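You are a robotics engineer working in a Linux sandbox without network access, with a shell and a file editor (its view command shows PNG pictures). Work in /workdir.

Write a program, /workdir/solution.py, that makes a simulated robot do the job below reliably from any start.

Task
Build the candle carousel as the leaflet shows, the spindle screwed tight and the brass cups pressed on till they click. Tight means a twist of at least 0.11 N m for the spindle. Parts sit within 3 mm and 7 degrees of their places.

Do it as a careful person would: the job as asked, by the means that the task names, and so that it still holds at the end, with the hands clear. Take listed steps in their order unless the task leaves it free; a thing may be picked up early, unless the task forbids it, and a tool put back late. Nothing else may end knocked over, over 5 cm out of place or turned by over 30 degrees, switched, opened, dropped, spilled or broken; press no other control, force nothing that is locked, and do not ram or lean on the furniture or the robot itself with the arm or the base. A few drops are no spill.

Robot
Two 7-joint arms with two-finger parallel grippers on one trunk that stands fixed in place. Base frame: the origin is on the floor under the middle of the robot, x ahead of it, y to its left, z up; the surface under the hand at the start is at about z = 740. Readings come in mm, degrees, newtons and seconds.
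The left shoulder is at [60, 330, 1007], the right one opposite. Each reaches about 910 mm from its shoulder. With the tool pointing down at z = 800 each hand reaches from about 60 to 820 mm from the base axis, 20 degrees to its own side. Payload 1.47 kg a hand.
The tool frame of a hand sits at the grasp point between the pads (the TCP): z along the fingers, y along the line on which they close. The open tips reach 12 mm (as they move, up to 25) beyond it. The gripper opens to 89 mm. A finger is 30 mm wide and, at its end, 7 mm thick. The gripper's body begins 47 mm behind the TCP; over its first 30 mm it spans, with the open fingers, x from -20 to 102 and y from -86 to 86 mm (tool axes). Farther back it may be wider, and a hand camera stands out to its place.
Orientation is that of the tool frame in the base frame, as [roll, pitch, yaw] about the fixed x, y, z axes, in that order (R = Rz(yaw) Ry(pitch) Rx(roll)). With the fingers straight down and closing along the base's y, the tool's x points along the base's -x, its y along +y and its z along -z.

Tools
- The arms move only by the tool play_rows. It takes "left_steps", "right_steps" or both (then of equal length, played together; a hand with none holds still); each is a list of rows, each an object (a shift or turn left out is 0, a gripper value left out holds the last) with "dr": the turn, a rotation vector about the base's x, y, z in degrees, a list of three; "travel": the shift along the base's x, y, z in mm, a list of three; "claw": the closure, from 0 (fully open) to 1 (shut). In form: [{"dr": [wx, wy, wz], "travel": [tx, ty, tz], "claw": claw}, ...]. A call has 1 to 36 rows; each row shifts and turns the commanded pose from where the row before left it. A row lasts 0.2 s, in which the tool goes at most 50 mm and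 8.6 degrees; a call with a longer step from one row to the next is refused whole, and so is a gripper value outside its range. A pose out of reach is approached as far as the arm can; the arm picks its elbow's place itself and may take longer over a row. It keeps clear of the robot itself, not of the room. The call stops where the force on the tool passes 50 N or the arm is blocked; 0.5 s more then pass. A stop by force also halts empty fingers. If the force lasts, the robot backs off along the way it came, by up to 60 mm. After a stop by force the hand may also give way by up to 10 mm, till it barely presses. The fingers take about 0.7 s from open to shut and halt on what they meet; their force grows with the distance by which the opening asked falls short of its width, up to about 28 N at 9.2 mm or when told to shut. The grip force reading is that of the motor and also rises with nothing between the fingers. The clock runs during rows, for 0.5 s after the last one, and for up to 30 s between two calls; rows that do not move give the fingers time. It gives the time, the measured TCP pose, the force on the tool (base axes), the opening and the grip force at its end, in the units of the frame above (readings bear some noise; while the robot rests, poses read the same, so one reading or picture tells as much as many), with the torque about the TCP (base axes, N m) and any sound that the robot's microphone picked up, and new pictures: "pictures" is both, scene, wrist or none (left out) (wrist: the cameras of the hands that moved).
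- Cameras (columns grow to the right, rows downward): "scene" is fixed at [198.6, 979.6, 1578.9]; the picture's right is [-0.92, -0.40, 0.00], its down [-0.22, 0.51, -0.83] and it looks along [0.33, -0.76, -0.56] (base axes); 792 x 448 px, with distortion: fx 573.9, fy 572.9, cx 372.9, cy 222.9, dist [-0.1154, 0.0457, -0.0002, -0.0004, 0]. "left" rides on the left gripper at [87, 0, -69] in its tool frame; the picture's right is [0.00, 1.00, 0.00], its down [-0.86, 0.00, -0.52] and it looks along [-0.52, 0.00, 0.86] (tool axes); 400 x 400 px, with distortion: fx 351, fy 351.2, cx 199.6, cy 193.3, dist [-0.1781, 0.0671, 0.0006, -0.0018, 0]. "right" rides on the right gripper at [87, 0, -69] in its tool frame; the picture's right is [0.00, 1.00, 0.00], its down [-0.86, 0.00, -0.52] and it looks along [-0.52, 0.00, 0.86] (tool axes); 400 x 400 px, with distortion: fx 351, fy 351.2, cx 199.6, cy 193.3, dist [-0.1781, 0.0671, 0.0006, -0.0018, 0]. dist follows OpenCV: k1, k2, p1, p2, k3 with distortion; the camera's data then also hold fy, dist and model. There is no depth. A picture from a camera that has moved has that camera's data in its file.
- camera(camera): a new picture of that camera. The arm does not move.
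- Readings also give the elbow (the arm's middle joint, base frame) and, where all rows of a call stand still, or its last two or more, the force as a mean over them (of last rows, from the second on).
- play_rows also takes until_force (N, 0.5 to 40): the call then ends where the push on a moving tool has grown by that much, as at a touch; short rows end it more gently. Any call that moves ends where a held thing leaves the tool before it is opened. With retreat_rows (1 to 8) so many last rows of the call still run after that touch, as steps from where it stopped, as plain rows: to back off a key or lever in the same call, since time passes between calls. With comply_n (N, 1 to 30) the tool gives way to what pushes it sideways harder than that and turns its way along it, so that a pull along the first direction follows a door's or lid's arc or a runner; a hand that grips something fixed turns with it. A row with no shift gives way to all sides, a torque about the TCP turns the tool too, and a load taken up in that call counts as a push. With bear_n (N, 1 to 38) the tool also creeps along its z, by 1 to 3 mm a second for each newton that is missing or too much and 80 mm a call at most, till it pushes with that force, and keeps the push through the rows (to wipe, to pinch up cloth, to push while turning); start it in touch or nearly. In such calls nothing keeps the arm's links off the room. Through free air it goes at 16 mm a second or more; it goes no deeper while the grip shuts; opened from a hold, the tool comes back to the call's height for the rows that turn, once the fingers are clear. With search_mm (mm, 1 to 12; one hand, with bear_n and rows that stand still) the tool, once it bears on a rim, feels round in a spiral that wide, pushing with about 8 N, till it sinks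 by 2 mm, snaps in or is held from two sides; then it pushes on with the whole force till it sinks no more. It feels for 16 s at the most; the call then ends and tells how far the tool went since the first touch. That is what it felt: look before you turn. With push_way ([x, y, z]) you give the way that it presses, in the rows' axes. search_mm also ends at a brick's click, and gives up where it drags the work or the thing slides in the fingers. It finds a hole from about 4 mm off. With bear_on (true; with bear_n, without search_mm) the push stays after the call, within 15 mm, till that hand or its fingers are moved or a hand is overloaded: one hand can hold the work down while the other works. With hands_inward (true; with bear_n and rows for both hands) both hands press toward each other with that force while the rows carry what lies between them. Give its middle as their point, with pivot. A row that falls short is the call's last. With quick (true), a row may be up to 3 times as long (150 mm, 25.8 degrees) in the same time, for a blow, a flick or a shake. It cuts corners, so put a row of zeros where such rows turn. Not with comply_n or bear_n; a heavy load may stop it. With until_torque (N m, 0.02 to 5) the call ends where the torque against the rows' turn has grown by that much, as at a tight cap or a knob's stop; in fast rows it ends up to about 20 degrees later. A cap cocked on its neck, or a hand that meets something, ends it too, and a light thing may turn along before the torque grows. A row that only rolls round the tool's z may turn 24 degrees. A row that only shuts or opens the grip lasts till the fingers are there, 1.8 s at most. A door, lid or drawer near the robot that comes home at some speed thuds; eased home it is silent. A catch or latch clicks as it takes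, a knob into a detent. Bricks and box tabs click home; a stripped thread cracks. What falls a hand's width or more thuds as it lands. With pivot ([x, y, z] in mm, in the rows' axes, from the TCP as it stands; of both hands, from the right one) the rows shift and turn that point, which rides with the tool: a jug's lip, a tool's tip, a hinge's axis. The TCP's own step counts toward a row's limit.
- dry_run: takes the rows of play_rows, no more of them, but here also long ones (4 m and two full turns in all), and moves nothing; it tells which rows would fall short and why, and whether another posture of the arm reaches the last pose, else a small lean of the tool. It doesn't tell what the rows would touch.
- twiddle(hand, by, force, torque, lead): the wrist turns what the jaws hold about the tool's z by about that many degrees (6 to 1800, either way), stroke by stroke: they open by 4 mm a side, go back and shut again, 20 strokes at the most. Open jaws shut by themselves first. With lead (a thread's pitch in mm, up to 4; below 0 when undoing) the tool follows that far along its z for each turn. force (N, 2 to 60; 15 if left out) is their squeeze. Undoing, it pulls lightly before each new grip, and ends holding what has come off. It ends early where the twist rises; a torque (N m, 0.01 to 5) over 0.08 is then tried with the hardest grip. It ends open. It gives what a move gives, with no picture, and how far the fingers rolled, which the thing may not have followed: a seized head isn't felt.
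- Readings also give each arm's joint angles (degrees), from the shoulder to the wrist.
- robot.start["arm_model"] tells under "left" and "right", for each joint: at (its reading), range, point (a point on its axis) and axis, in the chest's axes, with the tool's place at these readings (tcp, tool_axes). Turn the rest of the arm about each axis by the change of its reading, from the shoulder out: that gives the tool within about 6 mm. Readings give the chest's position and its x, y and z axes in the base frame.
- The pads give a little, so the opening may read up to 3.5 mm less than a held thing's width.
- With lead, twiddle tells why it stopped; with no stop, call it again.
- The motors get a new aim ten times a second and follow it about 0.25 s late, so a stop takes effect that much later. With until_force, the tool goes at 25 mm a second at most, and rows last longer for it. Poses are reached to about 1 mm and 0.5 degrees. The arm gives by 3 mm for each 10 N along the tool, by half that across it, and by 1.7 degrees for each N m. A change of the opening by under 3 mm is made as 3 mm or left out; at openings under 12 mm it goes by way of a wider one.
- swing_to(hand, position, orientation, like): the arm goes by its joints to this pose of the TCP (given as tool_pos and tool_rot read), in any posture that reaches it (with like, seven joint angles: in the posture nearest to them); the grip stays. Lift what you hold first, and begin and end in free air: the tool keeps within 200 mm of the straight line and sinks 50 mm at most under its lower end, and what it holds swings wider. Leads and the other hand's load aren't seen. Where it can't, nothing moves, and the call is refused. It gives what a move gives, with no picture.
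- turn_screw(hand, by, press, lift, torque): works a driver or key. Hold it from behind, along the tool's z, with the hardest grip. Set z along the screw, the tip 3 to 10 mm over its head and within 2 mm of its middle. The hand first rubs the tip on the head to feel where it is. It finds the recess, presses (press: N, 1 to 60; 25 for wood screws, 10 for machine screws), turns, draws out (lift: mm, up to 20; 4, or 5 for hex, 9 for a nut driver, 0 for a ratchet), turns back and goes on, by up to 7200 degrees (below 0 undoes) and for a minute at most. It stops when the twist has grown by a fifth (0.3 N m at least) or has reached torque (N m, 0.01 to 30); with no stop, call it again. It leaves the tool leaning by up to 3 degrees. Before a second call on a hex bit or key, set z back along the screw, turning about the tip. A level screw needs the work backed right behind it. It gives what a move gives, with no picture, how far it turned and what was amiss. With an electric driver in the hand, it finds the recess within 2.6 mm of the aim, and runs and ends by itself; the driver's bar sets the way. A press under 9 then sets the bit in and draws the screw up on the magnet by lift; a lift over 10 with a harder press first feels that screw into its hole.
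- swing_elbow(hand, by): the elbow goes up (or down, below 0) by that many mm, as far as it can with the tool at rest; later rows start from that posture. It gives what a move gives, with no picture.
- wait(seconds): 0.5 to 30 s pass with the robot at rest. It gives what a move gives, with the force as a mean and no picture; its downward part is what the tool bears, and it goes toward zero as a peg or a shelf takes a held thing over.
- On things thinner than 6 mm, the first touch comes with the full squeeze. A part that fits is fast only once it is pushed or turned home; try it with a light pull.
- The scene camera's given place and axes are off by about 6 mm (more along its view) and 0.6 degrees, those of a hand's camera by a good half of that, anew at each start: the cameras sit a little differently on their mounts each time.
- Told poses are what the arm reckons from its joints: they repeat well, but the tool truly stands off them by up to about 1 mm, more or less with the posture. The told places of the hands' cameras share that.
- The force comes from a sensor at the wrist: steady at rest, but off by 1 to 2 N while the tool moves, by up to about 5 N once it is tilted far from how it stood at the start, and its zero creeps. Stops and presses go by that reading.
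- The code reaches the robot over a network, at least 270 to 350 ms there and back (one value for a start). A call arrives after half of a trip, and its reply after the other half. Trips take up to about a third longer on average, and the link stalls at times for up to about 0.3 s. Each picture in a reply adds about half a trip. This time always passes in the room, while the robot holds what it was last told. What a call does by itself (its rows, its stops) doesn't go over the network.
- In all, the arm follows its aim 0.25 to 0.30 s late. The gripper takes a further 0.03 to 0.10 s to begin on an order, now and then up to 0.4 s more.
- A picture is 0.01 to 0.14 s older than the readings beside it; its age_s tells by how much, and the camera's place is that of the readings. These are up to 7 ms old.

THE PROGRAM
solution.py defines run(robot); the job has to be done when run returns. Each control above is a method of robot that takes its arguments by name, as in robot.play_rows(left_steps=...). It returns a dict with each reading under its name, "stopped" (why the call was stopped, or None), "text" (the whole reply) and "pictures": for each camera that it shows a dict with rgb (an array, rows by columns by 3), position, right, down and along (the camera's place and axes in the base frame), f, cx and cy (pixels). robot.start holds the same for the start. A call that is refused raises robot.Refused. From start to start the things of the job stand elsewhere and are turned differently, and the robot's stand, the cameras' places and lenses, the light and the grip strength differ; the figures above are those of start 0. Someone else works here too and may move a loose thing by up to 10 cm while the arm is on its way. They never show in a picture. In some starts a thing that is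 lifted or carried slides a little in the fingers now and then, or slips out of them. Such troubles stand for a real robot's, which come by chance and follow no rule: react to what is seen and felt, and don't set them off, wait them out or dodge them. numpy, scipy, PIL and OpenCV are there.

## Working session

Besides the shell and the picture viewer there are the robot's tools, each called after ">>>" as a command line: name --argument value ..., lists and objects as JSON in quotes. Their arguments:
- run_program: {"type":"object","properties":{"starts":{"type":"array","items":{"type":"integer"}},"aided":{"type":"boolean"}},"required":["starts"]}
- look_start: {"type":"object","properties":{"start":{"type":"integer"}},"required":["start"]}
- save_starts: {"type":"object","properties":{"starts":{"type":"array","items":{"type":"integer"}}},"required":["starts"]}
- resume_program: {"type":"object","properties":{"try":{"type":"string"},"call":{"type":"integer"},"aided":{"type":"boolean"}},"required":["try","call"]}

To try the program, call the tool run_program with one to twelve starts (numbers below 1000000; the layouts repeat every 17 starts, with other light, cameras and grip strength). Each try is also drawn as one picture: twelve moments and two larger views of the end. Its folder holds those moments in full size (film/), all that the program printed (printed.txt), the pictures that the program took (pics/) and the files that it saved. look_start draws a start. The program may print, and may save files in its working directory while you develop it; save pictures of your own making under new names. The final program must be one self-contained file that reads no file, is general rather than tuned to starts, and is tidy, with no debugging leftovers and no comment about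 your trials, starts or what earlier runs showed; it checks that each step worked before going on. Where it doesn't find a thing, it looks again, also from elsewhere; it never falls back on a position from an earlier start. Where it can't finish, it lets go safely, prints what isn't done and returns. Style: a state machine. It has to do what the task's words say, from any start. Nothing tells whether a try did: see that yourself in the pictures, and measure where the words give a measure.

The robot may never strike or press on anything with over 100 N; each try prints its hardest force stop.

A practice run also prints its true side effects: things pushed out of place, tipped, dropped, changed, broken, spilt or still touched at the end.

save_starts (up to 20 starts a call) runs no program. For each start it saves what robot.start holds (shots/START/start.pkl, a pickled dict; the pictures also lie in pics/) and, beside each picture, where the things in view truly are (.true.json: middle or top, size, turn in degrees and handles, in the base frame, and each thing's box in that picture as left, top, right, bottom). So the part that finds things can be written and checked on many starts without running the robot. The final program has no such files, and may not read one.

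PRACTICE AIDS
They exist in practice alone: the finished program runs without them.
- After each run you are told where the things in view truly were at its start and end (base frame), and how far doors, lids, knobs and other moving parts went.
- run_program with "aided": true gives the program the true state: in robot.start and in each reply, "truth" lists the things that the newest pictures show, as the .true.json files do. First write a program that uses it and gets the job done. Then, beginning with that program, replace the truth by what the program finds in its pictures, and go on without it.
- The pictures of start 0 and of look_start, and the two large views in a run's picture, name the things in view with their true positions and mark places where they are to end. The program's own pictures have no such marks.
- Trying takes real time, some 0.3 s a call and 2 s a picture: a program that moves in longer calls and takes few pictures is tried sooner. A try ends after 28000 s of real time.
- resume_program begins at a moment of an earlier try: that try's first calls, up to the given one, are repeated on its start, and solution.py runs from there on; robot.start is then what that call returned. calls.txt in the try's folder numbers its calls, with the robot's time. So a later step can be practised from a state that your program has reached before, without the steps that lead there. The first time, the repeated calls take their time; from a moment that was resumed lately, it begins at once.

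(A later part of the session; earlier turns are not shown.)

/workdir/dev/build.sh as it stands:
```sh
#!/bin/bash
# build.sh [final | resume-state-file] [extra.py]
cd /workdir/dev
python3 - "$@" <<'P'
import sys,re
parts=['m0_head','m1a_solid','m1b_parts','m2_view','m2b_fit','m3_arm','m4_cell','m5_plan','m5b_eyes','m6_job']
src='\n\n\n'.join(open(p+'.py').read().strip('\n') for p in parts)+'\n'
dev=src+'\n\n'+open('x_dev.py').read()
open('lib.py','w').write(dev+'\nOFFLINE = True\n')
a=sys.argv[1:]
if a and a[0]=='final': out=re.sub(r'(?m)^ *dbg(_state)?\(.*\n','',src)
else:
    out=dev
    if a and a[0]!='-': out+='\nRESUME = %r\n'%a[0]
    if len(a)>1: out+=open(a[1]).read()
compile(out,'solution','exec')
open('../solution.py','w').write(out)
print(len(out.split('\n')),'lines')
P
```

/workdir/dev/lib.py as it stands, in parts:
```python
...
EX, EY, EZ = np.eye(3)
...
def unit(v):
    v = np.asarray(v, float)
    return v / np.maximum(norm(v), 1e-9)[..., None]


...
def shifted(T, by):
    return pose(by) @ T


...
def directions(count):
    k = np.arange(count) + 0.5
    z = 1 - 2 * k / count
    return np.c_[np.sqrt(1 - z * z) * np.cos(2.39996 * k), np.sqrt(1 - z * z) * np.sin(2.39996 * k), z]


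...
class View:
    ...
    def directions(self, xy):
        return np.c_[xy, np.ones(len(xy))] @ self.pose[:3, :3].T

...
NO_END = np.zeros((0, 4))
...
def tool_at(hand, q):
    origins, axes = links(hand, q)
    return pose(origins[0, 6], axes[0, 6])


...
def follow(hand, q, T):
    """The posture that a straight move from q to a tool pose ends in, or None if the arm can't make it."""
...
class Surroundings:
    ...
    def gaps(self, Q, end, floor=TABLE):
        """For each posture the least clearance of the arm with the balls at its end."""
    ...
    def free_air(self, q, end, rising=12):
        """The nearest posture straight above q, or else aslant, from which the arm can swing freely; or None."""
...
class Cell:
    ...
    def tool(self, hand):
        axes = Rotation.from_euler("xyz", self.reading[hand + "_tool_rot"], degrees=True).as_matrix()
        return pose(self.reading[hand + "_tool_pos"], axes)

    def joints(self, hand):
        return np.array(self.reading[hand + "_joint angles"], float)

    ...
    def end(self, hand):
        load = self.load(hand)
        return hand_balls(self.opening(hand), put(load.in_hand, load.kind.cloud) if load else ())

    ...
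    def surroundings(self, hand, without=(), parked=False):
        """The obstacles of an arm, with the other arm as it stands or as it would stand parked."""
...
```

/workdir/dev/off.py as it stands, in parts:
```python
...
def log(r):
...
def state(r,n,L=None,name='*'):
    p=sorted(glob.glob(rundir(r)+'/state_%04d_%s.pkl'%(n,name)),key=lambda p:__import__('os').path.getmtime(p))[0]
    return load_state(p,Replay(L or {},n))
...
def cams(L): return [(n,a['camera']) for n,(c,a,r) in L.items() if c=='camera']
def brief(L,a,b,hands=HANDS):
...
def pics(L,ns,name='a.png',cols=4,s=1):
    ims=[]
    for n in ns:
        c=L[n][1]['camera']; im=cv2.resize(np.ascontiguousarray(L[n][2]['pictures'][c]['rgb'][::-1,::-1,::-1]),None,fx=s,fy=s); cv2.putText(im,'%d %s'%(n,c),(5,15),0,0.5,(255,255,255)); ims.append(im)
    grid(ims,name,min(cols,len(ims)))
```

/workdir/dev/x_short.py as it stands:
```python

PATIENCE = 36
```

```bash
cd /workdir/dev; cat m5b_eyes.py; python3 sm.py 22:48
```

```text
# ---------------------------------------------------------------- finding and measuring things

STEEP, SIDEWAYS, SHALLOW = (50, 62, 38, 74), (36, 26, 48), (22, 32, 12, 44)
IN_GRIP, SEATED, SNUG = (5.0, 0.3, 5.0, 0.4, 6.0, 0.8), (3.0, 3.0, 1.5, 1.5, 1.5, 3.0), (0.7, 0.7, 0.7, 1.0, 1.0, 1.0)
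PADS = EZ * 15


def like(kind, T, model):
    """A round part's pose, spun about its axis so that it comes nearest to another pose."""
    return pose(T[:3, 3], align(model[:3, 2], T[:3, 2]) @ model[:3, :3]) if kind.round else T


def between_pads(in_hand, nominal):
    """The nearest pose in the grip that differs from the nominal one only by a slide and a turn along the pads."""
    T = turned(nominal, rot_y(turn_of(in_hand[:3, :3] @ nominal[:3, :3].T)[1]), PADS)
    return shifted(T, (put(in_hand @ inv(T), PADS) - PADS) * [1, 0, 1])


def marks_of(thing):
    return thing.cloud[::len(thing.kind.cloud) // 12]


def away_from(views, degrees=55):
    """Prices lines of sight by how near they are to those of earlier pictures."""
    return lambda sight: sum(0.02 * max(0, degrees - angle(sight, view.pose[:3, 2])) ** 2 for view in views)


class Eyes:
    """Takes pictures from chosen places and keeps the cell's things up to date."""

    def __init__(self, cell):
        self.cell = cell

    def look_at(self, hand, marks, ranges, elevations, wish=None, ignore=(), opening=89):
        """A list with a picture of the marks, or an empty one. With no hand named, the handier free one looks alone."""
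        cell = self.cell
        hands = [h for h in HANDS if hand in (h, None) and not cell.load(h)]
        trials = [view_trials(cell, h, marks, ranges, elevations, wish, ignore, not hand) for h in hands]
        failed = []
        for stance in itertools.islice(best_first(itertools.chain(*trials)), 60):
            if len(failed) < 5 and all(other.hand != stance.hand or abs(other.q - stance.q)[:6].max() > 25 for other in failed):
                with contextlib.suppress(NoWay, Refusal):
                    if not hand:
                        cell.park(OTHER[stance.hand])
                    cell.go(stance.hand, stance.q, False)
                    cell.set_opening(stance.hand, opening)
                    return [cell.look(stance.hand)]
                failed.append(stance)
        return []

    def look_twice(self, marks, ranges, ignore, elevations=STEEP):
        views = self.look_at(None, marks, ranges, elevations, None, ignore)
        if not views:
            raise Trouble("no camera gets a view of the place")
        return views + self.look_at(views[0].name, marks, ranges, elevations, away_from(views), ignore)

    def find_room(self, views):
        """Find the two racks, by which the rest of the room is known."""
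        solids = Room.RACKS + [CANDLE.solids[0].placed(pose(hole)) for hole in Room.HOLES]
        surface, evidence = np.r_[skin(solids[:2], 14), skin(solids[2:], 8) * ([1] * 7 + [3])], [Evidence(v, []) for v in views]
        grid = np.mgrid[400:860:8, -150:520:8, TABLE:TABLE + 1, -6:7:4].reshape(4, -1).T
        k = weigh(evidence, surface, rot_z(grid[:, 3]), grid[:, :3])[0].argmax()
        body = Body(solids, pose(grid[k, :3], rot_z(grid[k, 3])), LEVEL)
        fit([body], views)
        dbg("room", body.pose[:3, 3], heading(body.pose[:, 0]), body.support, body.count)
        if body.good(0.6, 80):
            self.cell.room = Room(body.pose)
        return body.good(0.6, 80)

    def survey(self, shift):
        """Pictures of the whole table from above; 'shift' varies the viewpoints from round to round."""
        cell, views = self.cell, []
        wall, kit = cell.room.pose[1, 3] + Room.RIGHT_WALL, cell.room.pose[1, 3] + 200
        rows = np.linspace(kit - 110, wall + 130, 4)
        for hand, ys in zip(HANDS, (rows[:2], rows[2:])):
            cell.park(OTHER[hand])
            for x, y in zip((420, 740, 740, 420), ys[[0, 0, 1, 1]]):
                wanted = rot_z(shift) @ unit([0.4, 0, -0.9])
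                views += self.look_at(hand, [x, y, TABLE], (420, 380), (66, 56, 46), lambda sight: 0.3 * angle(sight, wanted))
        for hand in HANDS:
            whites = [view.white for view in views if view.name == hand]
            if whites:
                cell.whites.setdefault(hand, np.median(whites, axis=0))
        return views

    def calibrate(self, base):
        """Find how each camera sits on its hand, from pictures of the base and of the hand's own pads."""
        cell, views, pads = self.cell, [], []
        for hand in HANDS:
            cell.park(OTHER[hand])
            own = []
            for distance, elevations in ((215, STEEP), (215, STEEP), (300, STEEP), (230, (36, 48)), (215, STEEP)):
                for view in self.look_at(hand, base.spot, (distance, distance + 40), elevations, away_from(own, 65), [base], 45):
                    own.append(view)
                    pads.append(Body(hand_solids(cell.opening(hand)), cell.tool(hand), FIXED, only=view))
            views += own
        self.track_base(base, views)
        body = Body(BASE.solids, base.pose, LEVEL)
        for view in views:
            view.doubt = 0.6
        for _ in range(2):
            fit([body] + pads, views, cell.shapes([base]), (14, 10, 6, 3, 2), mounts=cell.mounts)
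        dbg("calibrated", body.support, body.count, [p.support for p in pads], [(m[:3, 3], turn_of(m[:3, :3])) for m in cell.mounts.values()])
        if not body.good(0.6, 200):
            cell.mounts = {hand: np.eye(4) for hand in HANDS}
            raise Trouble("the pictures of the base don't agree")
        base.pose, cell.doubt = body.pose, 1.0

    def refit(self, thing, views, evidence, datum=None):
        """Fit a loose thing where it is believed to be."""
        kind, screens, fits = thing.kind, self.cell.shapes([thing]), []
        for T in [thing.pose] + ([] if kind.twin is None or thing.pose[2, 2] > 0.95 else [thing.pose @ kind.twin]):
            body = Body(kind.solids, T, LEVEL if kind is BASE else LOOSE, feet=kind.hull)
            fit([body], views, screens, datum=datum)
            body = settle(kind, body, views, screens, datum)
            fits.append((body.rate(kind, evidence) * body.support, body))
        return max(fits, key=lambda entry: entry[0])[1]

    def track_base(self, base, views, datum=None):
        """Follow the base, with all that is on it, to where the pictures show it."""
        cell = self.cell
        carousel = [thing for thing in cell.things if thing.host or thing is base]
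        evidence = [Evidence(view, cell.shapes([base])) for view in views]
        body = self.refit(base, views, evidence, datum)
        if not body.good(0.6, 90) and (not body.good(0.5, 30) or body.match < 0.3):
            screens = cell.shapes(carousel)
            body = search(BASE, [Evidence(view, screens) for view in views], screens, base.spot, 140)
        if not body:
            return False
        base.pose = like(BASE, body.pose, base.pose)
        cell.update_poses()
        return self.spin_base(base, views)

    def spin_base(self, base, views):
        brass = [thing for thing in self.cell.things if thing.host and thing.kind.key == GOLD]
        ring = np.array([(0, 0, 3), (1, 0, 3), (-1, 0, 3), (0, 1, 3), (0, -1, 3)])
        marks = [stud + ring for stud in STUDS] + [put(inv(base.pose) @ t.pose, ring * [9, 9, 0] + t.kind.anchor) for t in brass]
        T = spun_to_marks(views, self.cell.shapes(brass + [base]), base.pose, np.concatenate(marks), 175, colour_cue(GOLD))
        if T is not None:
            base.pose = T
            self.cell.update_poses()
        return T is not None

    def spin_hub(self, hub, views):
        """Read the hub's turn from its blades, and then from its empty slots."""
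        cell = self.cell
        vanes = [thing for thing in cell.things if thing.host is hub]
        if vanes:
            marks = np.concatenate([put(vane.offset, [(x, 0, 12.9) for x in (50, 62, 74, 86)]) for vane in vanes])
            T = spun_to_marks(views, cell.shapes(vanes + [hub]), hub.pose, marks, 175, colour_cue(RED))
            if T is None:
                return False
            self.reseat(hub, T)
        empty = [slot for slot in SLOTS if all(apart(slot, vane.offset)[1] > 30 for vane in vanes)]
        if not empty:
            return True
        marks = np.concatenate([put(slot, [(x, 0, SLOT_DEPTH - TAB - 1.2) for x in (2, 6, 10, 14, 18)]) for slot in empty])
        screens = cell.shapes([hub]) + [(HUB.solids[1:2], hub.pose)]
        T = spun_to_marks(views, screens, hub.pose, marks, 8 if vanes else 31, slot_cue)
        if T is not None:
            self.reseat(hub, T)
        return T is not None or bool(vanes)

    def reseat(self, thing, T):
        """Take a measured pose as that of the base or of a part mounted on it."""
        if thing.host:
            thing.offset = inv(thing.host.pose) @ T
        thing.pose = T
        self.cell.update_poses()

    def take_stock(self, views, near, radius):
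        """Check the loose things round a place and look for others there. Returns those that were seen well."""
        cell, seen = self.cell, []
        for base in cell.all_of(BASE):
            if any(view.within(view.pixels(base.spot), 30) for view in views):
                self.track_base(base, views)
                seen.append(base)
        loose = [thing for thing in cell.things if thing.loose and thing.kind is not BASE]
        evidence = [Evidence(view, cell.shapes(loose)) for view in views]
        for thing in loose:
            showing = [e for e in evidence if e.view.within(e.view.pixels(thing.spot), 10)]
            if not showing or norm(thing.spot[:2] - near[:2]) > radius:
                continue
            body = self.refit(thing, [e.view for e in showing], showing)
            dbg("  refit", thing.kind.name, thing.spot, body.support, body.count, body.match, body.in_sight)
            if body.good(0.65) and body.match > 0.45 and (not thing.kind.stands or body.pose[2, 2] > 0.999):
                thing.pose = body.pose
                seen.append(thing)
            elif body.in_sight > 150:
                cell.things.remove(thing)
        for item in evidence:
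            item.explain([(thing.kind.solids, thing.pose) for thing in cell.things if thing.loose])
        for kind in KIT:
            seen += self.discover(kind, evidence, near, radius, seen)
        return seen

    def discover(self, kind, evidence, near, radius, seen):
        """New things of a kind where the pictures show colours that nothing known explains."""
        cell, found, tried = self.cell, [], []
        for _ in range(KIT[kind] + 5):
            spare = [thing for thing in cell.all_of(kind) if thing.loose and thing not in seen + found and kind is not BASE]
            if len(cell.all_of(kind)) - len(spare) >= KIT[kind]:
                break
            spots = np.concatenate([item.seeds(kind.key, TABLE + 15, 4) for item in evidence])
            spots = spots[(norm(spots[:, :2] - near[:2]) < radius) & (cell.room.gap(spots) > 0) & (spots[:, 0] > 190)]
            for core in tried:
                spots = spots[norm(spots - core) > max(25, 0.5 * kind.reach)]
            crowd = cKDTree(spots).query_ball_point(spots, 20, return_length=True) if len(spots) else np.zeros(1)
            if crowd.max() < 8:
                break
            core = spots[crowd.argmax()]
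            showing = [e for e in evidence if e.view.within(e.view.pixels(core), 6)]
            body = search(kind, showing, cell.shapes(), core, 25 + 0.7 * kind.reach)
            if not body or not body.good(0.8):
                wider = search(kind, showing, cell.shapes(), core, 25 + 0.7 * kind.reach, True) if kind is not BASE else None
                body = max(filter(None, (body, wider)), key=lambda b: b.support + b.match, default=None)
            dbg("  search", kind.name, core, crowd.max(), body and (put(body.pose, kind.anchor), body.support, body.count, body.match))
            if not body or body.support + body.match < 1.1:
                tried.append(core)
                continue
            if len(cell.all_of(kind)) >= KIT[kind]:
                cell.things.remove(min(spare, key=lambda thing: norm(thing.spot - core)))
            found.append(Thing(kind, body.pose))
            cell.things.append(found[-1])
            for item in evidence:
                item.explain([(kind.solids, body.pose)])
        return found

    def held_body(self, thing, views, datum):
        """Fit a held part, allowing for a slide or turn between the pads."""
        cell, kind, tool = self.cell, thing.kind, self.cell.tool(thing.hand)
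        screens = cell.shapes([thing])
        evidence = [Evidence(view, screens) for view in views]

        def fitted(T):
            body = Body(kind.solids, T, IN_GRIP, tool[:3, :3], put(inv(T) @ tool, PADS))
            fit([body], views, screens, datum=datum)
            return body.rate(kind, evidence) * body.support, body

        in_hand = between_pads(thing.in_hand, thing.grasp.in_hand)
        merit, body = fitted(tool @ in_hand)
        if not body.good(0.7) or body.match < 0.5:
            slides = np.mgrid[-24:25:3, -24:25:3, -90:91:5].reshape(3, -1).T
            rotations = rot_y(slides[:, 2])
            positions = put(tool, rotations @ (in_hand[:3, 3] - PADS) + PADS + slides[:, :2] @ [EX, EZ])
            rotations = tool[:3, :3] @ rotations @ in_hand[:3, :3]
            score = weigh(evidence, kind.skin, rotations, positions)[0] - norm(slides * [2, 2, 1])
            for _ in range(4):
                k = score.argmax()
                score[norm((slides - slides[k]) * [2, 2, 1]) < 16] = -np.inf
                worth, other = fitted(pose(positions[k], rotations[k]))
                if worth > 1.15 * max(merit, 0) + 30 and other.good(0.5):
                    merit, body = worth, other
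        dbg("  held", kind.name, body.support, body.count, body.match, (inv(tool) @ body.pose)[:3, 3] - thing.in_hand[:3, 3], apart(body.pose, thing.pose))
        if not body.good(0.4, 12):
            raise Trouble(f"the {kind.name} doesn't show in the {thing.hand} hand")
        return body

    def fit_with_host(self, body, thing, host, views, datum=None):
        """Fit a part and its host in the same pictures, and take over the host's pose. False if it doesn't show.

        The base and the cups on it count as one body.
        """
        cell, base = self.cell, self.cell.all_of(BASE)[0]
        group = [base] + [cup for cup in cell.all_of(CUP) if cup.host] if host.kind in (BASE, CUP) else [host]
        host = group[0]
        solids = [solid.placed(inv(host.pose) @ member.pose) for member in group for solid in member.kind.solids]
        target = Body(solids, host.pose, SEATED if host.kind is HUB else LEVEL)
        fit([body, target], views, cell.shapes([thing] + group), (12, 8, 4, 2), datum)
        dbg("  host", host.kind.name, target.support, target.count, target.pose[:3, 3] - host.pose[:3, 3], apart(target.pose, host.pose), [v.drift for v in views])
        if not target.good(0.4, 20):
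            return False
        T = target.pose if host.kind is BASE else like(host.kind, target.pose, host.pose)
        self.reseat(base, shifted(base.pose, T[:3, 3] - host.pose[:3, 3]))
        self.reseat(host, T)
        return True

    def measure_held(self, thing, views, datum, host=None):
        """Measure a held part in the grip, and in the same pictures the host that it is to go on."""
        cell = self.cell
        body = self.held_body(thing, views, datum)
        if host and host.kind is not HUB:
            self.track_base(cell.all_of(BASE)[0], views, datum)
        if host and not self.fit_with_host(body, thing, host, views, datum):
            return False
        thing.in_hand = inv(cell.tool(thing.hand)) @ like(thing.kind, body.pose, thing.pose)
        cell.update_poses()
        return not host or host.kind is not HUB or self.spin_hub(host, views)

    def seated_body(self, thing, views, spread):
        """Fit a mounted part; returns the body and how far (mm, degrees) it is from its seat."""
        if thing.host.kind is HUB:
            self.spin_hub(thing.host, views)
        body = Body(thing.kind.solids, thing.pose, spread)
        self.fit_with_host(body, thing, thing.host, views)
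        body.rate(thing.kind, [Evidence(view, self.cell.shapes([thing])) for view in views])
        T = like(thing.kind, body.pose, thing.pose)
        off, twist = norm(put(T, thing.kind.foot) - put(thing.pose, thing.kind.foot)), apart(T, thing.pose)[1]
        dbg("  seated", thing.kind.name, body.support, body.count, body.match, body.in_sight, (inv(thing.pose) @ T)[:3, 3], turn_of((inv(thing.pose) @ T)[:3, :3]))
        return body, off, twist

    def sits(self, thing, views):
        body, off, twist = self.seated_body(thing, views, SNUG)
        return body.good(0.5) and body.match > (0.15 if body.good(0.8, 25) else 0.3) and off < 2.5 and twist < 5.5
##### 022_start48 call,t,real,cpu ('566', '1305', '1678', '291')
 spindle:L87 P92 (l g2 c29.0) b <thud> !!Trouble: the spindle has slipped out of the fingers!! R I109 
 cup:L222 P226 (l g5 c9.71) b <thud> !!Trouble: the cup has slipped out of the fingers!! R I243 
 cup:L248 survey252 
 cup:L271 P277 (l g5 c10.2) b !!Trouble: the cup has slipped out of the fingers!! R I289 
 cup:L350 P356 (l g31 c51.4) b H367 b A386 . M400 t1.62 <snap> 
 cup:L410 P418 (l g7 c16.8) b !!Trouble: the cup has slipped out of the fingers!! R I433 
 cup:L442 P449 (r g5 c24.7) b !!NoWay: no free way for the right arm!! R I464 !!Trouble: no camera gets a view of the place!! R I470 !!Trouble: no camera gets a view of the place!! R I476 !!Trouble: no camera gets a view of the place!! R I482 !!Trouble: no camera gets a view of the place!! R I488 !!Trouble: no camera gets a view of the place!! R I494 !!Trouble: no camera gets a view of the place!! R I500 !!Trouble: no camera gets a view of the place!! R I506 !!Trouble: no camera gets a view of the place!! R I512 !!Trouble: no camera gets a view of the place!! R I518 !!Trouble: no camera gets a view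 of the place!! R I524 !!Trouble: no camera gets a view of the place!! R I530 !!Trouble: no camera gets a view of the place!! R I536 !!Trouble: no camera gets a view of the place!! R I542 !!Trouble: no camera gets a view of the place!! R I548 !!Trouble: no camera gets a view of the place!! R I554 !!Trouble: no camera gets a view of the place!! R I560 !!Trouble: no camera gets a view of the place!! R I566 !!Trouble: no camera gets a view of the place!!
```

```bash
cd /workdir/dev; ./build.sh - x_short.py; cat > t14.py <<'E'
from off import *
L=log((22,48))
brief(L,449,472)
job,st=state((22,48),462,name='bring')
cell=job.cell; hand='right'
q=cell.joints(hand); end=cell.end(hand); around=cell.surroundings(hand)
print(q, cell.tool(hand)[:3,3], around.gaps(q,end), around.gaps(q,end,around.floor), around.gaps(q,NO_END))
print(around.free_air(q,end,28))
T=tool_at(hand,q)
for slant in [EZ, unit(EZ + 0.6 * unit([430 - T[0, 3], -T[1, 3], 0])), -T[:3, 2], *directions(40)[:28]]:
    r=q; out=[]
    for lift in range(15,230,15):
        r=follow(hand,r,shifted(T,lift*slant))
        if r is None: out.append(None); break
        out.append((round(around.gaps(r,end)[0]),round(around.gaps(r,end,around.floor)[0])))
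        if len(out)>5: break
    print(slant.round(2),out)
print(cell.joints('left'))
E
python3 t14.py
```

```text
2485 lines
449 camera left
450 swing l like [-5, 8, 0, 92, 3, 83, 24] | t1096 [564, 362, 1059] F [-0.4, -0.2, 0.2] o 88.4 [-3, 8, -2, 92, 3, 83, 24] 
451 swing l like [-20, -38, 0, 132, 0, 86, 0] | t1098 [328, 427, 1076] F [-0.1, -0.3, 0.4] o 88.4 [-19, -38, -1, 132, 0, 86, 0] 
452 play_ r 1x{'claw': 0.6} | t1100 [313, -335, 1104] F [-0.6, 0.1, -0.1] o 34.9 [-6, -44, 3, 131, 2, 92, 0] 
453 swing r like [20, 9, -2, 89, -3, 74, -68] | t1103 [593, -164, 1082] F [-0.5, 0.2, -0.1] o 34.9 [19, 9, 0, 89, -4, 74, -68] 
454 swing r like [46, 62, -6, 47, -8, 55, -137] | t1106 [650, 169, 846] F [-0.7, 0.0, -0.1] o 34.9 [45, 62, -4, 47, -11, 56, -136] 
455 play_ r 1x{'travel': [0.6, 0.9, -15.4], 'dr': [-0.0, -0.1, -0.2]} | t1108 [651, 171, 830] F [-0.5, 0.0, -0.3] o 34.9 [45, 64, -4, 46, -11, 55, -136] 
456 camera right
457 play_ r 1x{'travel': [8.0, 1.5, -17.2], 'dr': [-0.0, -0.1, 0.3]} | t1111 [659, 172, 814] F [-0.5, 0.0, -0.2] o 34.9 [44, 69, -3, 40, -11, 56, -137] 
458 play_ r 1x{'travel': [-0.0, -0.3, -1.2], 'dr': [-0.0, 0.0, -0.2]} | t1112 [658, 171, 811] F [-0.5, 0.1, 0.0] o 34.9 [44, 68, -3, 42, -11, 55, -136] 
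459 play_ r 1x{'travel': [0.4, 1.3, 0.9], 'dr': [-0.0, -0.1, -0.2]} | t1114 [659, 173, 813] F [-0.5, 0.2, -0.1] o 34.9 [44, 69, -3, 40, -11, 56, -137] 
460 play_ r 8x{'travel': [1.5, 0.1, -4.2], 'dr': [-0.0, 0.0, -0.0]} | t1116 [670, 173, 778] F [-0.5, 0.4, 0.0] o 34.9 [44, 81, -5, 23, -9, 60, -138] 
461 play_ r 1x{'claw': 1.0} | t1118 [670, 173, 780] F [0.3, 0.5, 2.2] o 22.9 [44, 81, -5, 23, -9, 60, -138] 
462 play_ r 5x{'travel': [0.0, 0.0, 5.0], 'dr': [0.0, 0.0, 0.0]} | t1120 [670, 173, 804] F [-0.5, 0.0, -0.9] o 22.9 [45, 80, -11, 22, -2, 62, -140] 
463 swing l like [-20, -38, 0, 132, 0, 86, 0] | t1122 [328, 428, 1077] F [-0.4, -0.5, 0.1] o 88.4 [-19, -38, -1, 132, 0, 86, 0] 
464 play_ r 1x{'claw': 1.0} | t1123 [670, 173, 804] F [-0.6, 0.1, -1.2] o 22.9 [45, 80, -11, 22, -2, 62, -140] 
465 swing l like [-20, -38, 0, 132, 0, 86, 0] | t1125 [327, 428, 1077] F [-0.5, -0.4, 0.0] o 88.4 [-19, -38, -1, 132, 0, 86, 0] 
466 swing l like [-20, -38, 0, 132, 0, 86, 0] | t1126 [327, 428, 1077] F [-0.4, -0.2, 0.3] o 88.4 [-19, -38, -1, 132, 0, 86, 0] 
467 swing l like [-20, -38, 0, 132, 0, 86, 0] | t1128 [327, 428, 1077] F [-0.4, -0.4, 0.1] o 88.4 [-19, -38, -1, 132, 0, 86, 0] 
468 swing l like [-20, -38, 0, 132, 0, 86, 0] | t1130 [327, 428, 1077] F [-0.4, -0.3, 0.3] o 88.4 [-19, -38, -1, 132, 0, 86, 0] 
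469 swing l like [-20, -38, 0, 132, 0, 86, 0] | t1131 [327, 428, 1077] F [-0.4, -0.2, 0.3] o 88.4 [-19, -38, -1, 132, 0, 86, 0] 
470 play_ r 1x{'claw': 1.0} | t1134 [670, 173, 804] F [-0.3, 0.1, -1.3] o 22.9 [45, 80, -11, 22, -2, 62, -140] 
471 swing l like [-20, -38, 0, 132, 0, 86, 0] | t1135 [327, 428, 1077] F [-0.2, -0.1, 0.2] o 88.4 [-19, -38, -1, 132, 0, 86, 0] 
472 swing l like [-20, -38, 0, 132, 0, 86, 0] | t1137 [327, 428, 1077] F [-0.5, -0.2, 0.3] o 88.4 [-19, -38, -1, 132, 0, 86, 0] 
[  44.9   79.8  -11.3   22.1   -1.9   62.5 -139.5] [670.1 172.8 803.8] [17.7591339] [-37.2408661] [76.67215863]
None
[0. 0. 1.] [(27, -22), None]
[-0.42 -0.3   0.86] [None]
[-0.35 -0.03  0.94] [None]
[0.08 0.21 0.98] [None]
[-0.34 -0.17  0.92] [None]
[ 0.46 -0.14  0.88] [None]
[-0.29  0.48  0.82] [None]
[-0.12 -0.62  0.78] [None]
[0.56 0.41 0.72] [None]
[-0.73  0.08  0.68] [None]
[ 0.52 -0.59  0.62] [(27, -28), (35, -18), None]
[0.02 0.82 0.57] [None]
[-0.59 -0.62  0.52] [None]
[0.88 0.06 0.48] [None]
[-0.71  0.57  0.43] [(15, -31), None]
[ 0.14 -0.92  0.38] [None]
[0.52 0.79 0.32] [None]
[-0.93 -0.23  0.28] [None]
[ 0.86 -0.47  0.22] [None]
[-0.32  0.93  0.18] [None]
[-0.4  -0.91  0.12] [None]
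[0.91 0.4  0.07] [None]
[-0.95  0.32  0.03] [None]
[ 0.48 -0.88 -0.02] [None]
[ 0.23  0.97 -0.07] [None]
[-0.82 -0.55 -0.12] [None]
[ 0.97 -0.15 -0.18] [None]
[-0.61  0.76 -0.23] [None]
[-0.06 -0.96 -0.27] [None]
[ 0.68  0.66 -0.32] [None]
[-0.93 -0.02 -0.38] [None]
[-19.1 -37.9  -0.6 132.1  -0.2  85.8   0.4]
```

```bash
cd /workdir/dev; grep -h "^pick\|^tug " ../runs/02[012]*/dbg.txt | python3 -c "
import sys,re,numpy as np
J=[]
for l in sys.stdin:
    for m in re.findall(r'\[([^\]]*)\]',l):
        v=m.split()
        if len(v)==7: J.append(float(v[3]))
J=np.array(J); print(len(J), np.histogram(J,[0,25,28,31,35,40,45,50,60,200]))
"; grep -n "falls short\|met something" ../runs/02[012]*/printed.txt
```

```text
570 (array([  0,   0,   1,   2,   7,   8,  13,  20, 519]), array([  0,  25,  28,  31,  35,  40,  45,  50,  60, 200]))
../runs/021_start19/printed.txt:1:pick: the right hand falls short of its aim
../runs/021_start21/printed.txt:1:aim: the left hand falls short of its aim
../runs/022_start47/printed.txt:1:pick: the right hand met something on its way in
../runs/022_start49/printed.txt:2:recover: the left hand falls short of its aim
```

```bash
cd /workdir/dev; for r in 021_start19 021_start21 022_start47 022_start49; do echo "## $r"; grep -n -B14 "falls short\|met something" ../runs/$r/dbg.txt | cut -c1-200 | grep "==\|pick\|  in\|Trouble\|go dq\|moved\|aim" | tail -8; done
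```

```text
## 021_start19
63-== pick call 81 t 201 real 403 cpu 57 spindle
64-pick right 15 31.8 [9.75 71.8 6.12 45.7 41.7 53.8 -84.0] [0.12 0.65 -0.75]
66-  in [0.64 0.09 -0.76] [0.20 0.80 -0.30]
70-  File "solution.py", line 2063, in pick
74:    raise Trouble(f"the {hand} hand falls short of its aim")
75:<run_path>.Trouble: the right hand falls short of its aim
## 021_start21
365-== aim call 517 t 1140 real 1585 cpu 200 vane
368-  aim [0.06 0.72 -22.0] 0.46
369-  moved [-0.01 0.15 -0.24]
372-  aim [-0.05 -0.11 0.25] 0.24
373-  moved [0.40 0.75 -0.35]
375-  File "solution.py", line 2199, in aim
379:    raise Trouble(f"the {hand} hand falls short of its aim")
380:<run_path>.Trouble: the left hand falls short of its aim
## 022_start47
75-== pick call 62 t 164 real 310 cpu 61 base
76-pick right 1 11.9 [30.3 40.7 -1.58 88.9 1.27 50.3 -56.0] [0.00 -0.00 -1.00]
78-  in [0.11 0.72 -3.16] [-1.60 -0.90 5.40]
84:    raise Trouble(f"the {hand} hand met something on its way in")
85:<run_path>.Trouble: the right hand met something on its way in
## 022_start49
85-    raise Trouble(f"the {thing.kind.name} has slipped out of the fingers")
86-<run_path>.Trouble: the spindle has slipped out of the fingers
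88-== recover call 103 t 246 real 392 cpu 66 spindle
94:    raise Trouble(f"the {hand} hand falls short of its aim")
95:<run_path>.Trouble: the left hand falls short of its aim
```

```bash
cd /workdir/dev; cat > t15.py <<'E'
from off import *
L=log((22,49)); brief(L,98,108)
print()
L=log((22,47)); brief(L,62,76)
E
python3 t15.py | cut -c1-230; sed -n 66,100p ../runs/022_start49/dbg.txt | cut -c1-200;  sed -n 70,100p ../runs/022_start47/dbg.txt | cut -c1-200
```

```text
98 play_ l 3x{'travel': [-0.0, 0.2, 20.3], 'dr': [0.0, -0.0, 0.0]} | t237 [709, 350, 860] F [0.2, 0.5, -0.7] o 13.9 [5, 33, -4, 95, -23, 42, 80] 
99 swing l like [11, 40, -3, 69, -18, 71, 83] | t240 [718, 299, 923] F [0.1, 0.6, -0.3] o 13.9 [11, 40, -3, 69, -18, 71, 84] 
100 swing l like [17, 63, -10, 40, -21, 100, 90] | t241 [683, 312, 875] F [0.1, 0.5, -0.6] o 13.9 [17, 63, -10, 40, -22, 100, 90] 
101 play_ l 1x{'claw': 0.6} | t243 [684, 312, 875] F [0.3, 0.5, -0.1] o 35.5 [17, 63, -10, 40, -22, 101, 90] 
102 play_ l 3x{} | t244 [684, 312, 875] F [0.3, 0.5, 0.0] o 35.5 [17, 63, -10, 40, -22, 101, 90] 
103 play_ l 1x{'claw': 1.0} | t246 [684, 312, 875] F [0.3, 0.6, 0.0] o 0.0 [17, 63, -10, 40, -22, 101, 90] 
104 play_ l 1x{'claw': 0.7} | t247 [684, 312, 875] F [0.2, 0.5, 0.0] o 25.9 [17, 63, -10, 40, -22, 101, 90] 
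105 play_ l 5x{'travel': [2.9, -6.2, 8.7], 'dr': [0.0, 0.0, 0.0]} | t248 [688, 302, 892] F [0.2, 0.8, -0.2] o 25.9 [19, 70, -19, 26, -14, 107, 86] 
106 play_ l 3x{'travel': [3.5, -6.9, 9.0], 'dr': [0.0, 0.1, -0.0]} | t249 [688, 301, 892] F [0.1, 0.6, -0.1] o 25.9 [19, 70, -19, 25, -14, 108, 86] 
107 play_ l 3x{'travel': [3.5, -6.6, 9.0], 'dr': [0.0, 0.1, -0.0]} | t251 [688, 300, 893] F [0.2, 0.7, 0.2] o 25.9 [19, 71, -19, 24, -13, 108, 86] 
108 play_ l 3x{'travel': [3.4, -6.3, 8.7], 'dr': [0.1, 0.2, 0.0]} | t252 [687, 300, 894] F [0.1, 0.6, 0.0] o 25.9 [19, 70, -19, 24, -14, 108, 86] 

62 camera right
63 play_ r 1x{'claw': 0.8} | t178 [534, 16, 916] F [-0.3, 0.0, 0.4] o 17.6 [38, 23, 1, 95, -10, 60, -96] 
64 swing r like [30, 36, -2, 87, 1, 57, -56] | t180 [602, -28, 845] F [-0.3, 0.1, -0.1] o 17.6 [31, 36, -2, 87, 2, 57, -56] 
65 camera right
66 play_ r 1x{'travel': [0.2, 0.9, -20.2], 'dr': [0.1, -0.1, 0.1]} | t182 [602, -28, 824] F [-0.2, -0.2, 0.1] o 17.6 [31, 38, -2, 88, 1, 54, -56] 
67 play_ r 1x{'travel': [1.0, 1.1, 0.6], 'dr': [0.1, -0.0, -0.1]} | t183 [604, -27, 826] F [-0.4, -0.1, 0.4] o 17.6 [31, 38, -2, 87, 1, 55, -56] 
68 play_ r 1x{'travel': [-0.9, -0.5, -0.6], 'dr': [-0.0, 0.1, -0.1]} | t184 [602, -27, 825] F [-0.1, 0.1, 0.2] o 17.6 [31, 38, -2, 88, 1, 54, -56] 
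69 play_ r 7x{'travel': [0.1, -0.1, -5.0], 'dr': [-0.0, 0.0, -0.0]} | t187 [604, -27, 793] F [-1.6, -0.9, 5.4] o 18.0 [30, 41, -2, 88, 1, 51, -56] 
70 play_ r 5x{'travel': [-0.0, 0.0, 11.0], 'dr': [0.0, 0.0, 0.0]} | t189 [603, -28, 844] F [-0.2, 0.0, 0.2] o 17.6 [30, 36, -2, 87, 1, 57, -56] 
71 play_ r 1x{'travel': [0.7, 0.8, 3.6], 'dr': [-0.1, 0.1, -0.0]} | t190 [604, -28, 848] F [0.0, -0.2, 0.2] o 17.6 [30, 36, -1, 86, 1, 58, -56] 
72 swing r like [37, 33, 3, 81, -11, 69, -76] | t191 [557, 36, 916] F [-0.3, 0.3, 0.3] o 17.6 [37, 32, 4, 81, -12, 69, -76] 
73 play_ r 1x{'claw': 0.0} | t193 [557, 36, 917] F [-0.5, 0.0, 0.3] o 88.4 [37, 32, 4, 80, -12, 69, -76] 
74 camera right
75 swing r like [25, 25, 4, 93, -2, 62, 19] | t197 [578, -45, 917] F [0.0, -0.1, 0.2] o 88.7 [26, 25, 4, 93, -2, 61, 19] 
76 swing r like [14, 17, 4, 105, 8, 54, 114] | t200 [586, -130, 917] F [-0.1, 0.3, 0.3] o 88.4 [15, 17, 3, 105, 8, 54, 114] 
  refit spindle [706.9 342.8 754.1] 0.96 257 0.94 5428.5
  search hub [652.0 254.1 755.0] 44 None
  search hub [569.0 380.3 755.0] 33 None
  search hub [572.6 294.4 755.0] 17 None
  search hub [613.7 319.7 755.0] 11 None
== pick call 88 t 214 real 353 cpu 61 spindle
pick left 2 27.0 [4.39 41.3 -3.11 95.5 -28.3 33.3 86.0] [0.23 0.29 -0.93]
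  before 0.98 461 0.99 (0.73 7.51)
  in [0.76 0.49 0.53] [0.20 0.40 0.30]
  shut 13.9 14 27.8 [0.00 0.50 0.50]
  slide [0.00 0.00 0.00]
== bring call 97 t 235 real 380 cpu 66 spindle
DROP spindle [675.2 309.6 855.6] [-0.15 -0.97 -0.21]
   call 101 play_rows None (heard: thud)
TROUBLE Traceback (most recent call last):
  File "solution.py", line 2459, in _logged
    try: reply = _call(self, control, **a)
                 ~~~~~^^^^^^^^^^^^^^^^^^^^
  File "solution.py", line 1137, in call
    raise Trouble(f"the {thing.kind.name} has slipped out of the fingers")
<run_path>.Trouble: the spindle has slipped out of the fingers

== recover call 103 t 246 real 392 cpu 66 spindle
TROUBLE Traceback (most recent call last):
  File "solution.py", line 1259, in disengage
    self.move(hand, drawn_back(self.tool(hand)), 12)
    ~~~~~~~~~^^^^^^^^^^^^^^^^^^^^^^^^^^^^^^^^^^^^^^^
  File "solution.py", line 1225, in move
    raise Trouble(f"the {hand} hand falls short of its aim")
<run_path>.Trouble: the left hand falls short of its aim

== recover call 109 t 253 real 396 cpu 66 spindle
== inspect call 109 t 253 real 396 cpu 66 spindle
   swing dq 22.0 [46.9 1.40 0.50 123.2 -8.10 61.0 -48.4] [25.0 1.37 22.5 123.3 -8.52 61.0 -48.0]
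   go dq 22.0 gap 65.9 [46.9 1.40 0.50 123.2 -8.10 61.0 -48.4] [25.0 1.37 22.5 123.3 -8.52 61.0 -48.0]
  search spindle [666.8 95.7 755.0] 30 None
  search spindle [603.5 -30.5 755.0] 28 None
  search spindle [665.4 -24.8 755.0] 12 None
  search spindle [492.2 56.3 755.0] 11 None
  search spindle [629.8 -114.6 755.0] 10 None
== pick call 62 t 164 real 310 cpu 61 base
pick right 1 11.9 [30.3 40.7 -1.58 88.9 1.27 50.3 -56.0] [0.00 -0.00 -1.00]
  before 0.82 425 0.83 (1.33 0.33)
  in [0.11 0.72 -3.16] [-1.60 -0.90 5.40]
TROUBLE Traceback (most recent call last):
  File "solution.py", line 1249, in close_on
    self.reach_in(hand, grasp, tool)
    ~~~~~~~~~~~~~^^^^^^^^^^^^^^^^^^^
  File "solution.py", line 1244, in reach_in
    raise Trouble(f"the {hand} hand met something on its way in")
<run_path>.Trouble: the right hand met something on its way in

== recover call 69 t 187 real 350 cpu 71 base
== inspect call 71 t 190 real 352 cpu 71 base
== choose call 77 t 200 real 361 cpu 72 base
base spots ((6.32 [400.0 -45.0]) (6.45 [385.0 -45.0]) (6.52 [385.0 -60.0]))
== locate call 77 t 200 real 361 cpu 72 base
  refit vane [592.7 -173.7 753.5] 0.92 120 0.84 2763.3
  refit cup [472.1 88.8 749.9] 0.65 43 0.60 2184.7
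  search hub [478.3 71.4 755.0] 45 None
  search hub [541.4 -42.6 755.0] 30 None
  search hub [594.6 -33.3 755.0] 11 None
  search hub [501.0 11.6 755.0] 9 None
  search hub [513.7 -86.2 755.0] 9 None
  search hub [593.1 -108.1 755.0] 8 None
  search spindle [478.3 71.4 755.0] 45 None
```

```bash
cd /workdir/dev; cat > t15.py <<'E'
from off import *
L=log((22,47)); pics(L,[n for n,c in cams(L) if 58<=n<=80][:6],cols=3)
for n in (62,65,74):
    print(n,[(t['name'],t['centre'],t['tilt']) for t in L[n][2]['truth'] if 'base' in t['name']])
print(L[69][2]['text'][:600])
E
python3 t15.py | cut -c1-400; sed -n 100,125p ../runs/022_start47/dbg.txt | grep -v search | cut -c1-200
```

```text
62 [('carousel base', [601.0, -28.0, 756.0], 0)]
65 [('carousel base', [601.0, -28.0, 756.0], 0)]
74 [('carousel base', [538.0, -42.0, 756.0], 0)]
t: 186.7
left_tool_pos: [327.3, 427.0, 1076.8]
left_tool_rot: [-179.9, -0.1, 20.0]
left_contact_force: [-0.3, -0.3, -0.1]
left_ft_torque: [0.05, -0.04, 0.0]
left_opening: 45.2
left_grip_force: 0.1
left_joint angles: [-19.2, -38.0, -0.4, 132.0, -0.4, 85.8, 0.4]
left_elbow: [-71.1, 284.9, 1270.0]
right_tool_pos: [603.5, -27.4, 793.1]
right_tool_rot: [179.9, 0.1, 84.3]
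right_contact_force: [-1.6, -0.9, 5.4]
right_ft_torque: [-0.09, 0.11, 0.01]
right_opening: 18.0
right_grip_force: 0.5
right_joint angles: [30.5, 40.7, -1.8, 88.3, 1.3, 51.0, -56.0]
right_elbow: [260.0, -213.9, 1195.2]
right joints 
== pick call 82 t 210 real 375 cpu 75 base
pick right 0 12.4 [27.7 30.2 3.60 106.9 -2.74 42.9 -92.0] [0.00 -0.00 -1.00]
  before 0.82 430 0.75 (1.35 0.59)
  in [0.70 -0.05 -0.33] [-0.20 0.10 0.40]
  shut 5.60 6 26.9 [-0.40 0.00 0.30]
  slide [0.00 0.00 0.00]
== bring call 92 t 237 real 425 cpu 86 base
bring 10.4 [31.1 11.2 10.1 136.7 -3.89 32.2 -60.0] [0.00 0.00 -1.00]
   call 96 play_rows stopped in row 9 (right hand): the force on the tool changed by as much as was asked; the commanded pose now lies on the row's line, as far along as the tool got ()
  lowered 0.72 [-0.30 -0.10 -2.30]
== inspect call 98 t 248 real 436 cpu 86 base
   swing dq 10.4 [39.4 2.40 17.8 122.2 -10.0 59.9 -57.5] [49.6 2.37 7.36 122.2 -9.38 59.7 -58.0]
   go dq 10.4 gap 36.8 [39.4 2.40 17.8 122.2 -10.0 59.9 -57.5] [49.6 2.37 7.36 122.2 -9.38 59.7 -58.0]
== choose call 103 t 256 real 444 cpu 87 base
== locate call 103 t 256 real 444 cpu 87 spindle
  refit candle [611.0 195.0 778.7] 0.86 43 0.82 881.9
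  refit spindle [690.3 274.0 754.6] 0.97 252 0.93 5506.1
  refit candle [611.7 244.8 775.9] 0.90 43 0.82 854.5
== pick call 111 t 271 real 459 cpu 89 spindle
pick left 0 28.0 [5.72 51.0 -0.57 72.9 -3.02 62.5 76.0] [-0.10 0.06 -0.99]
```

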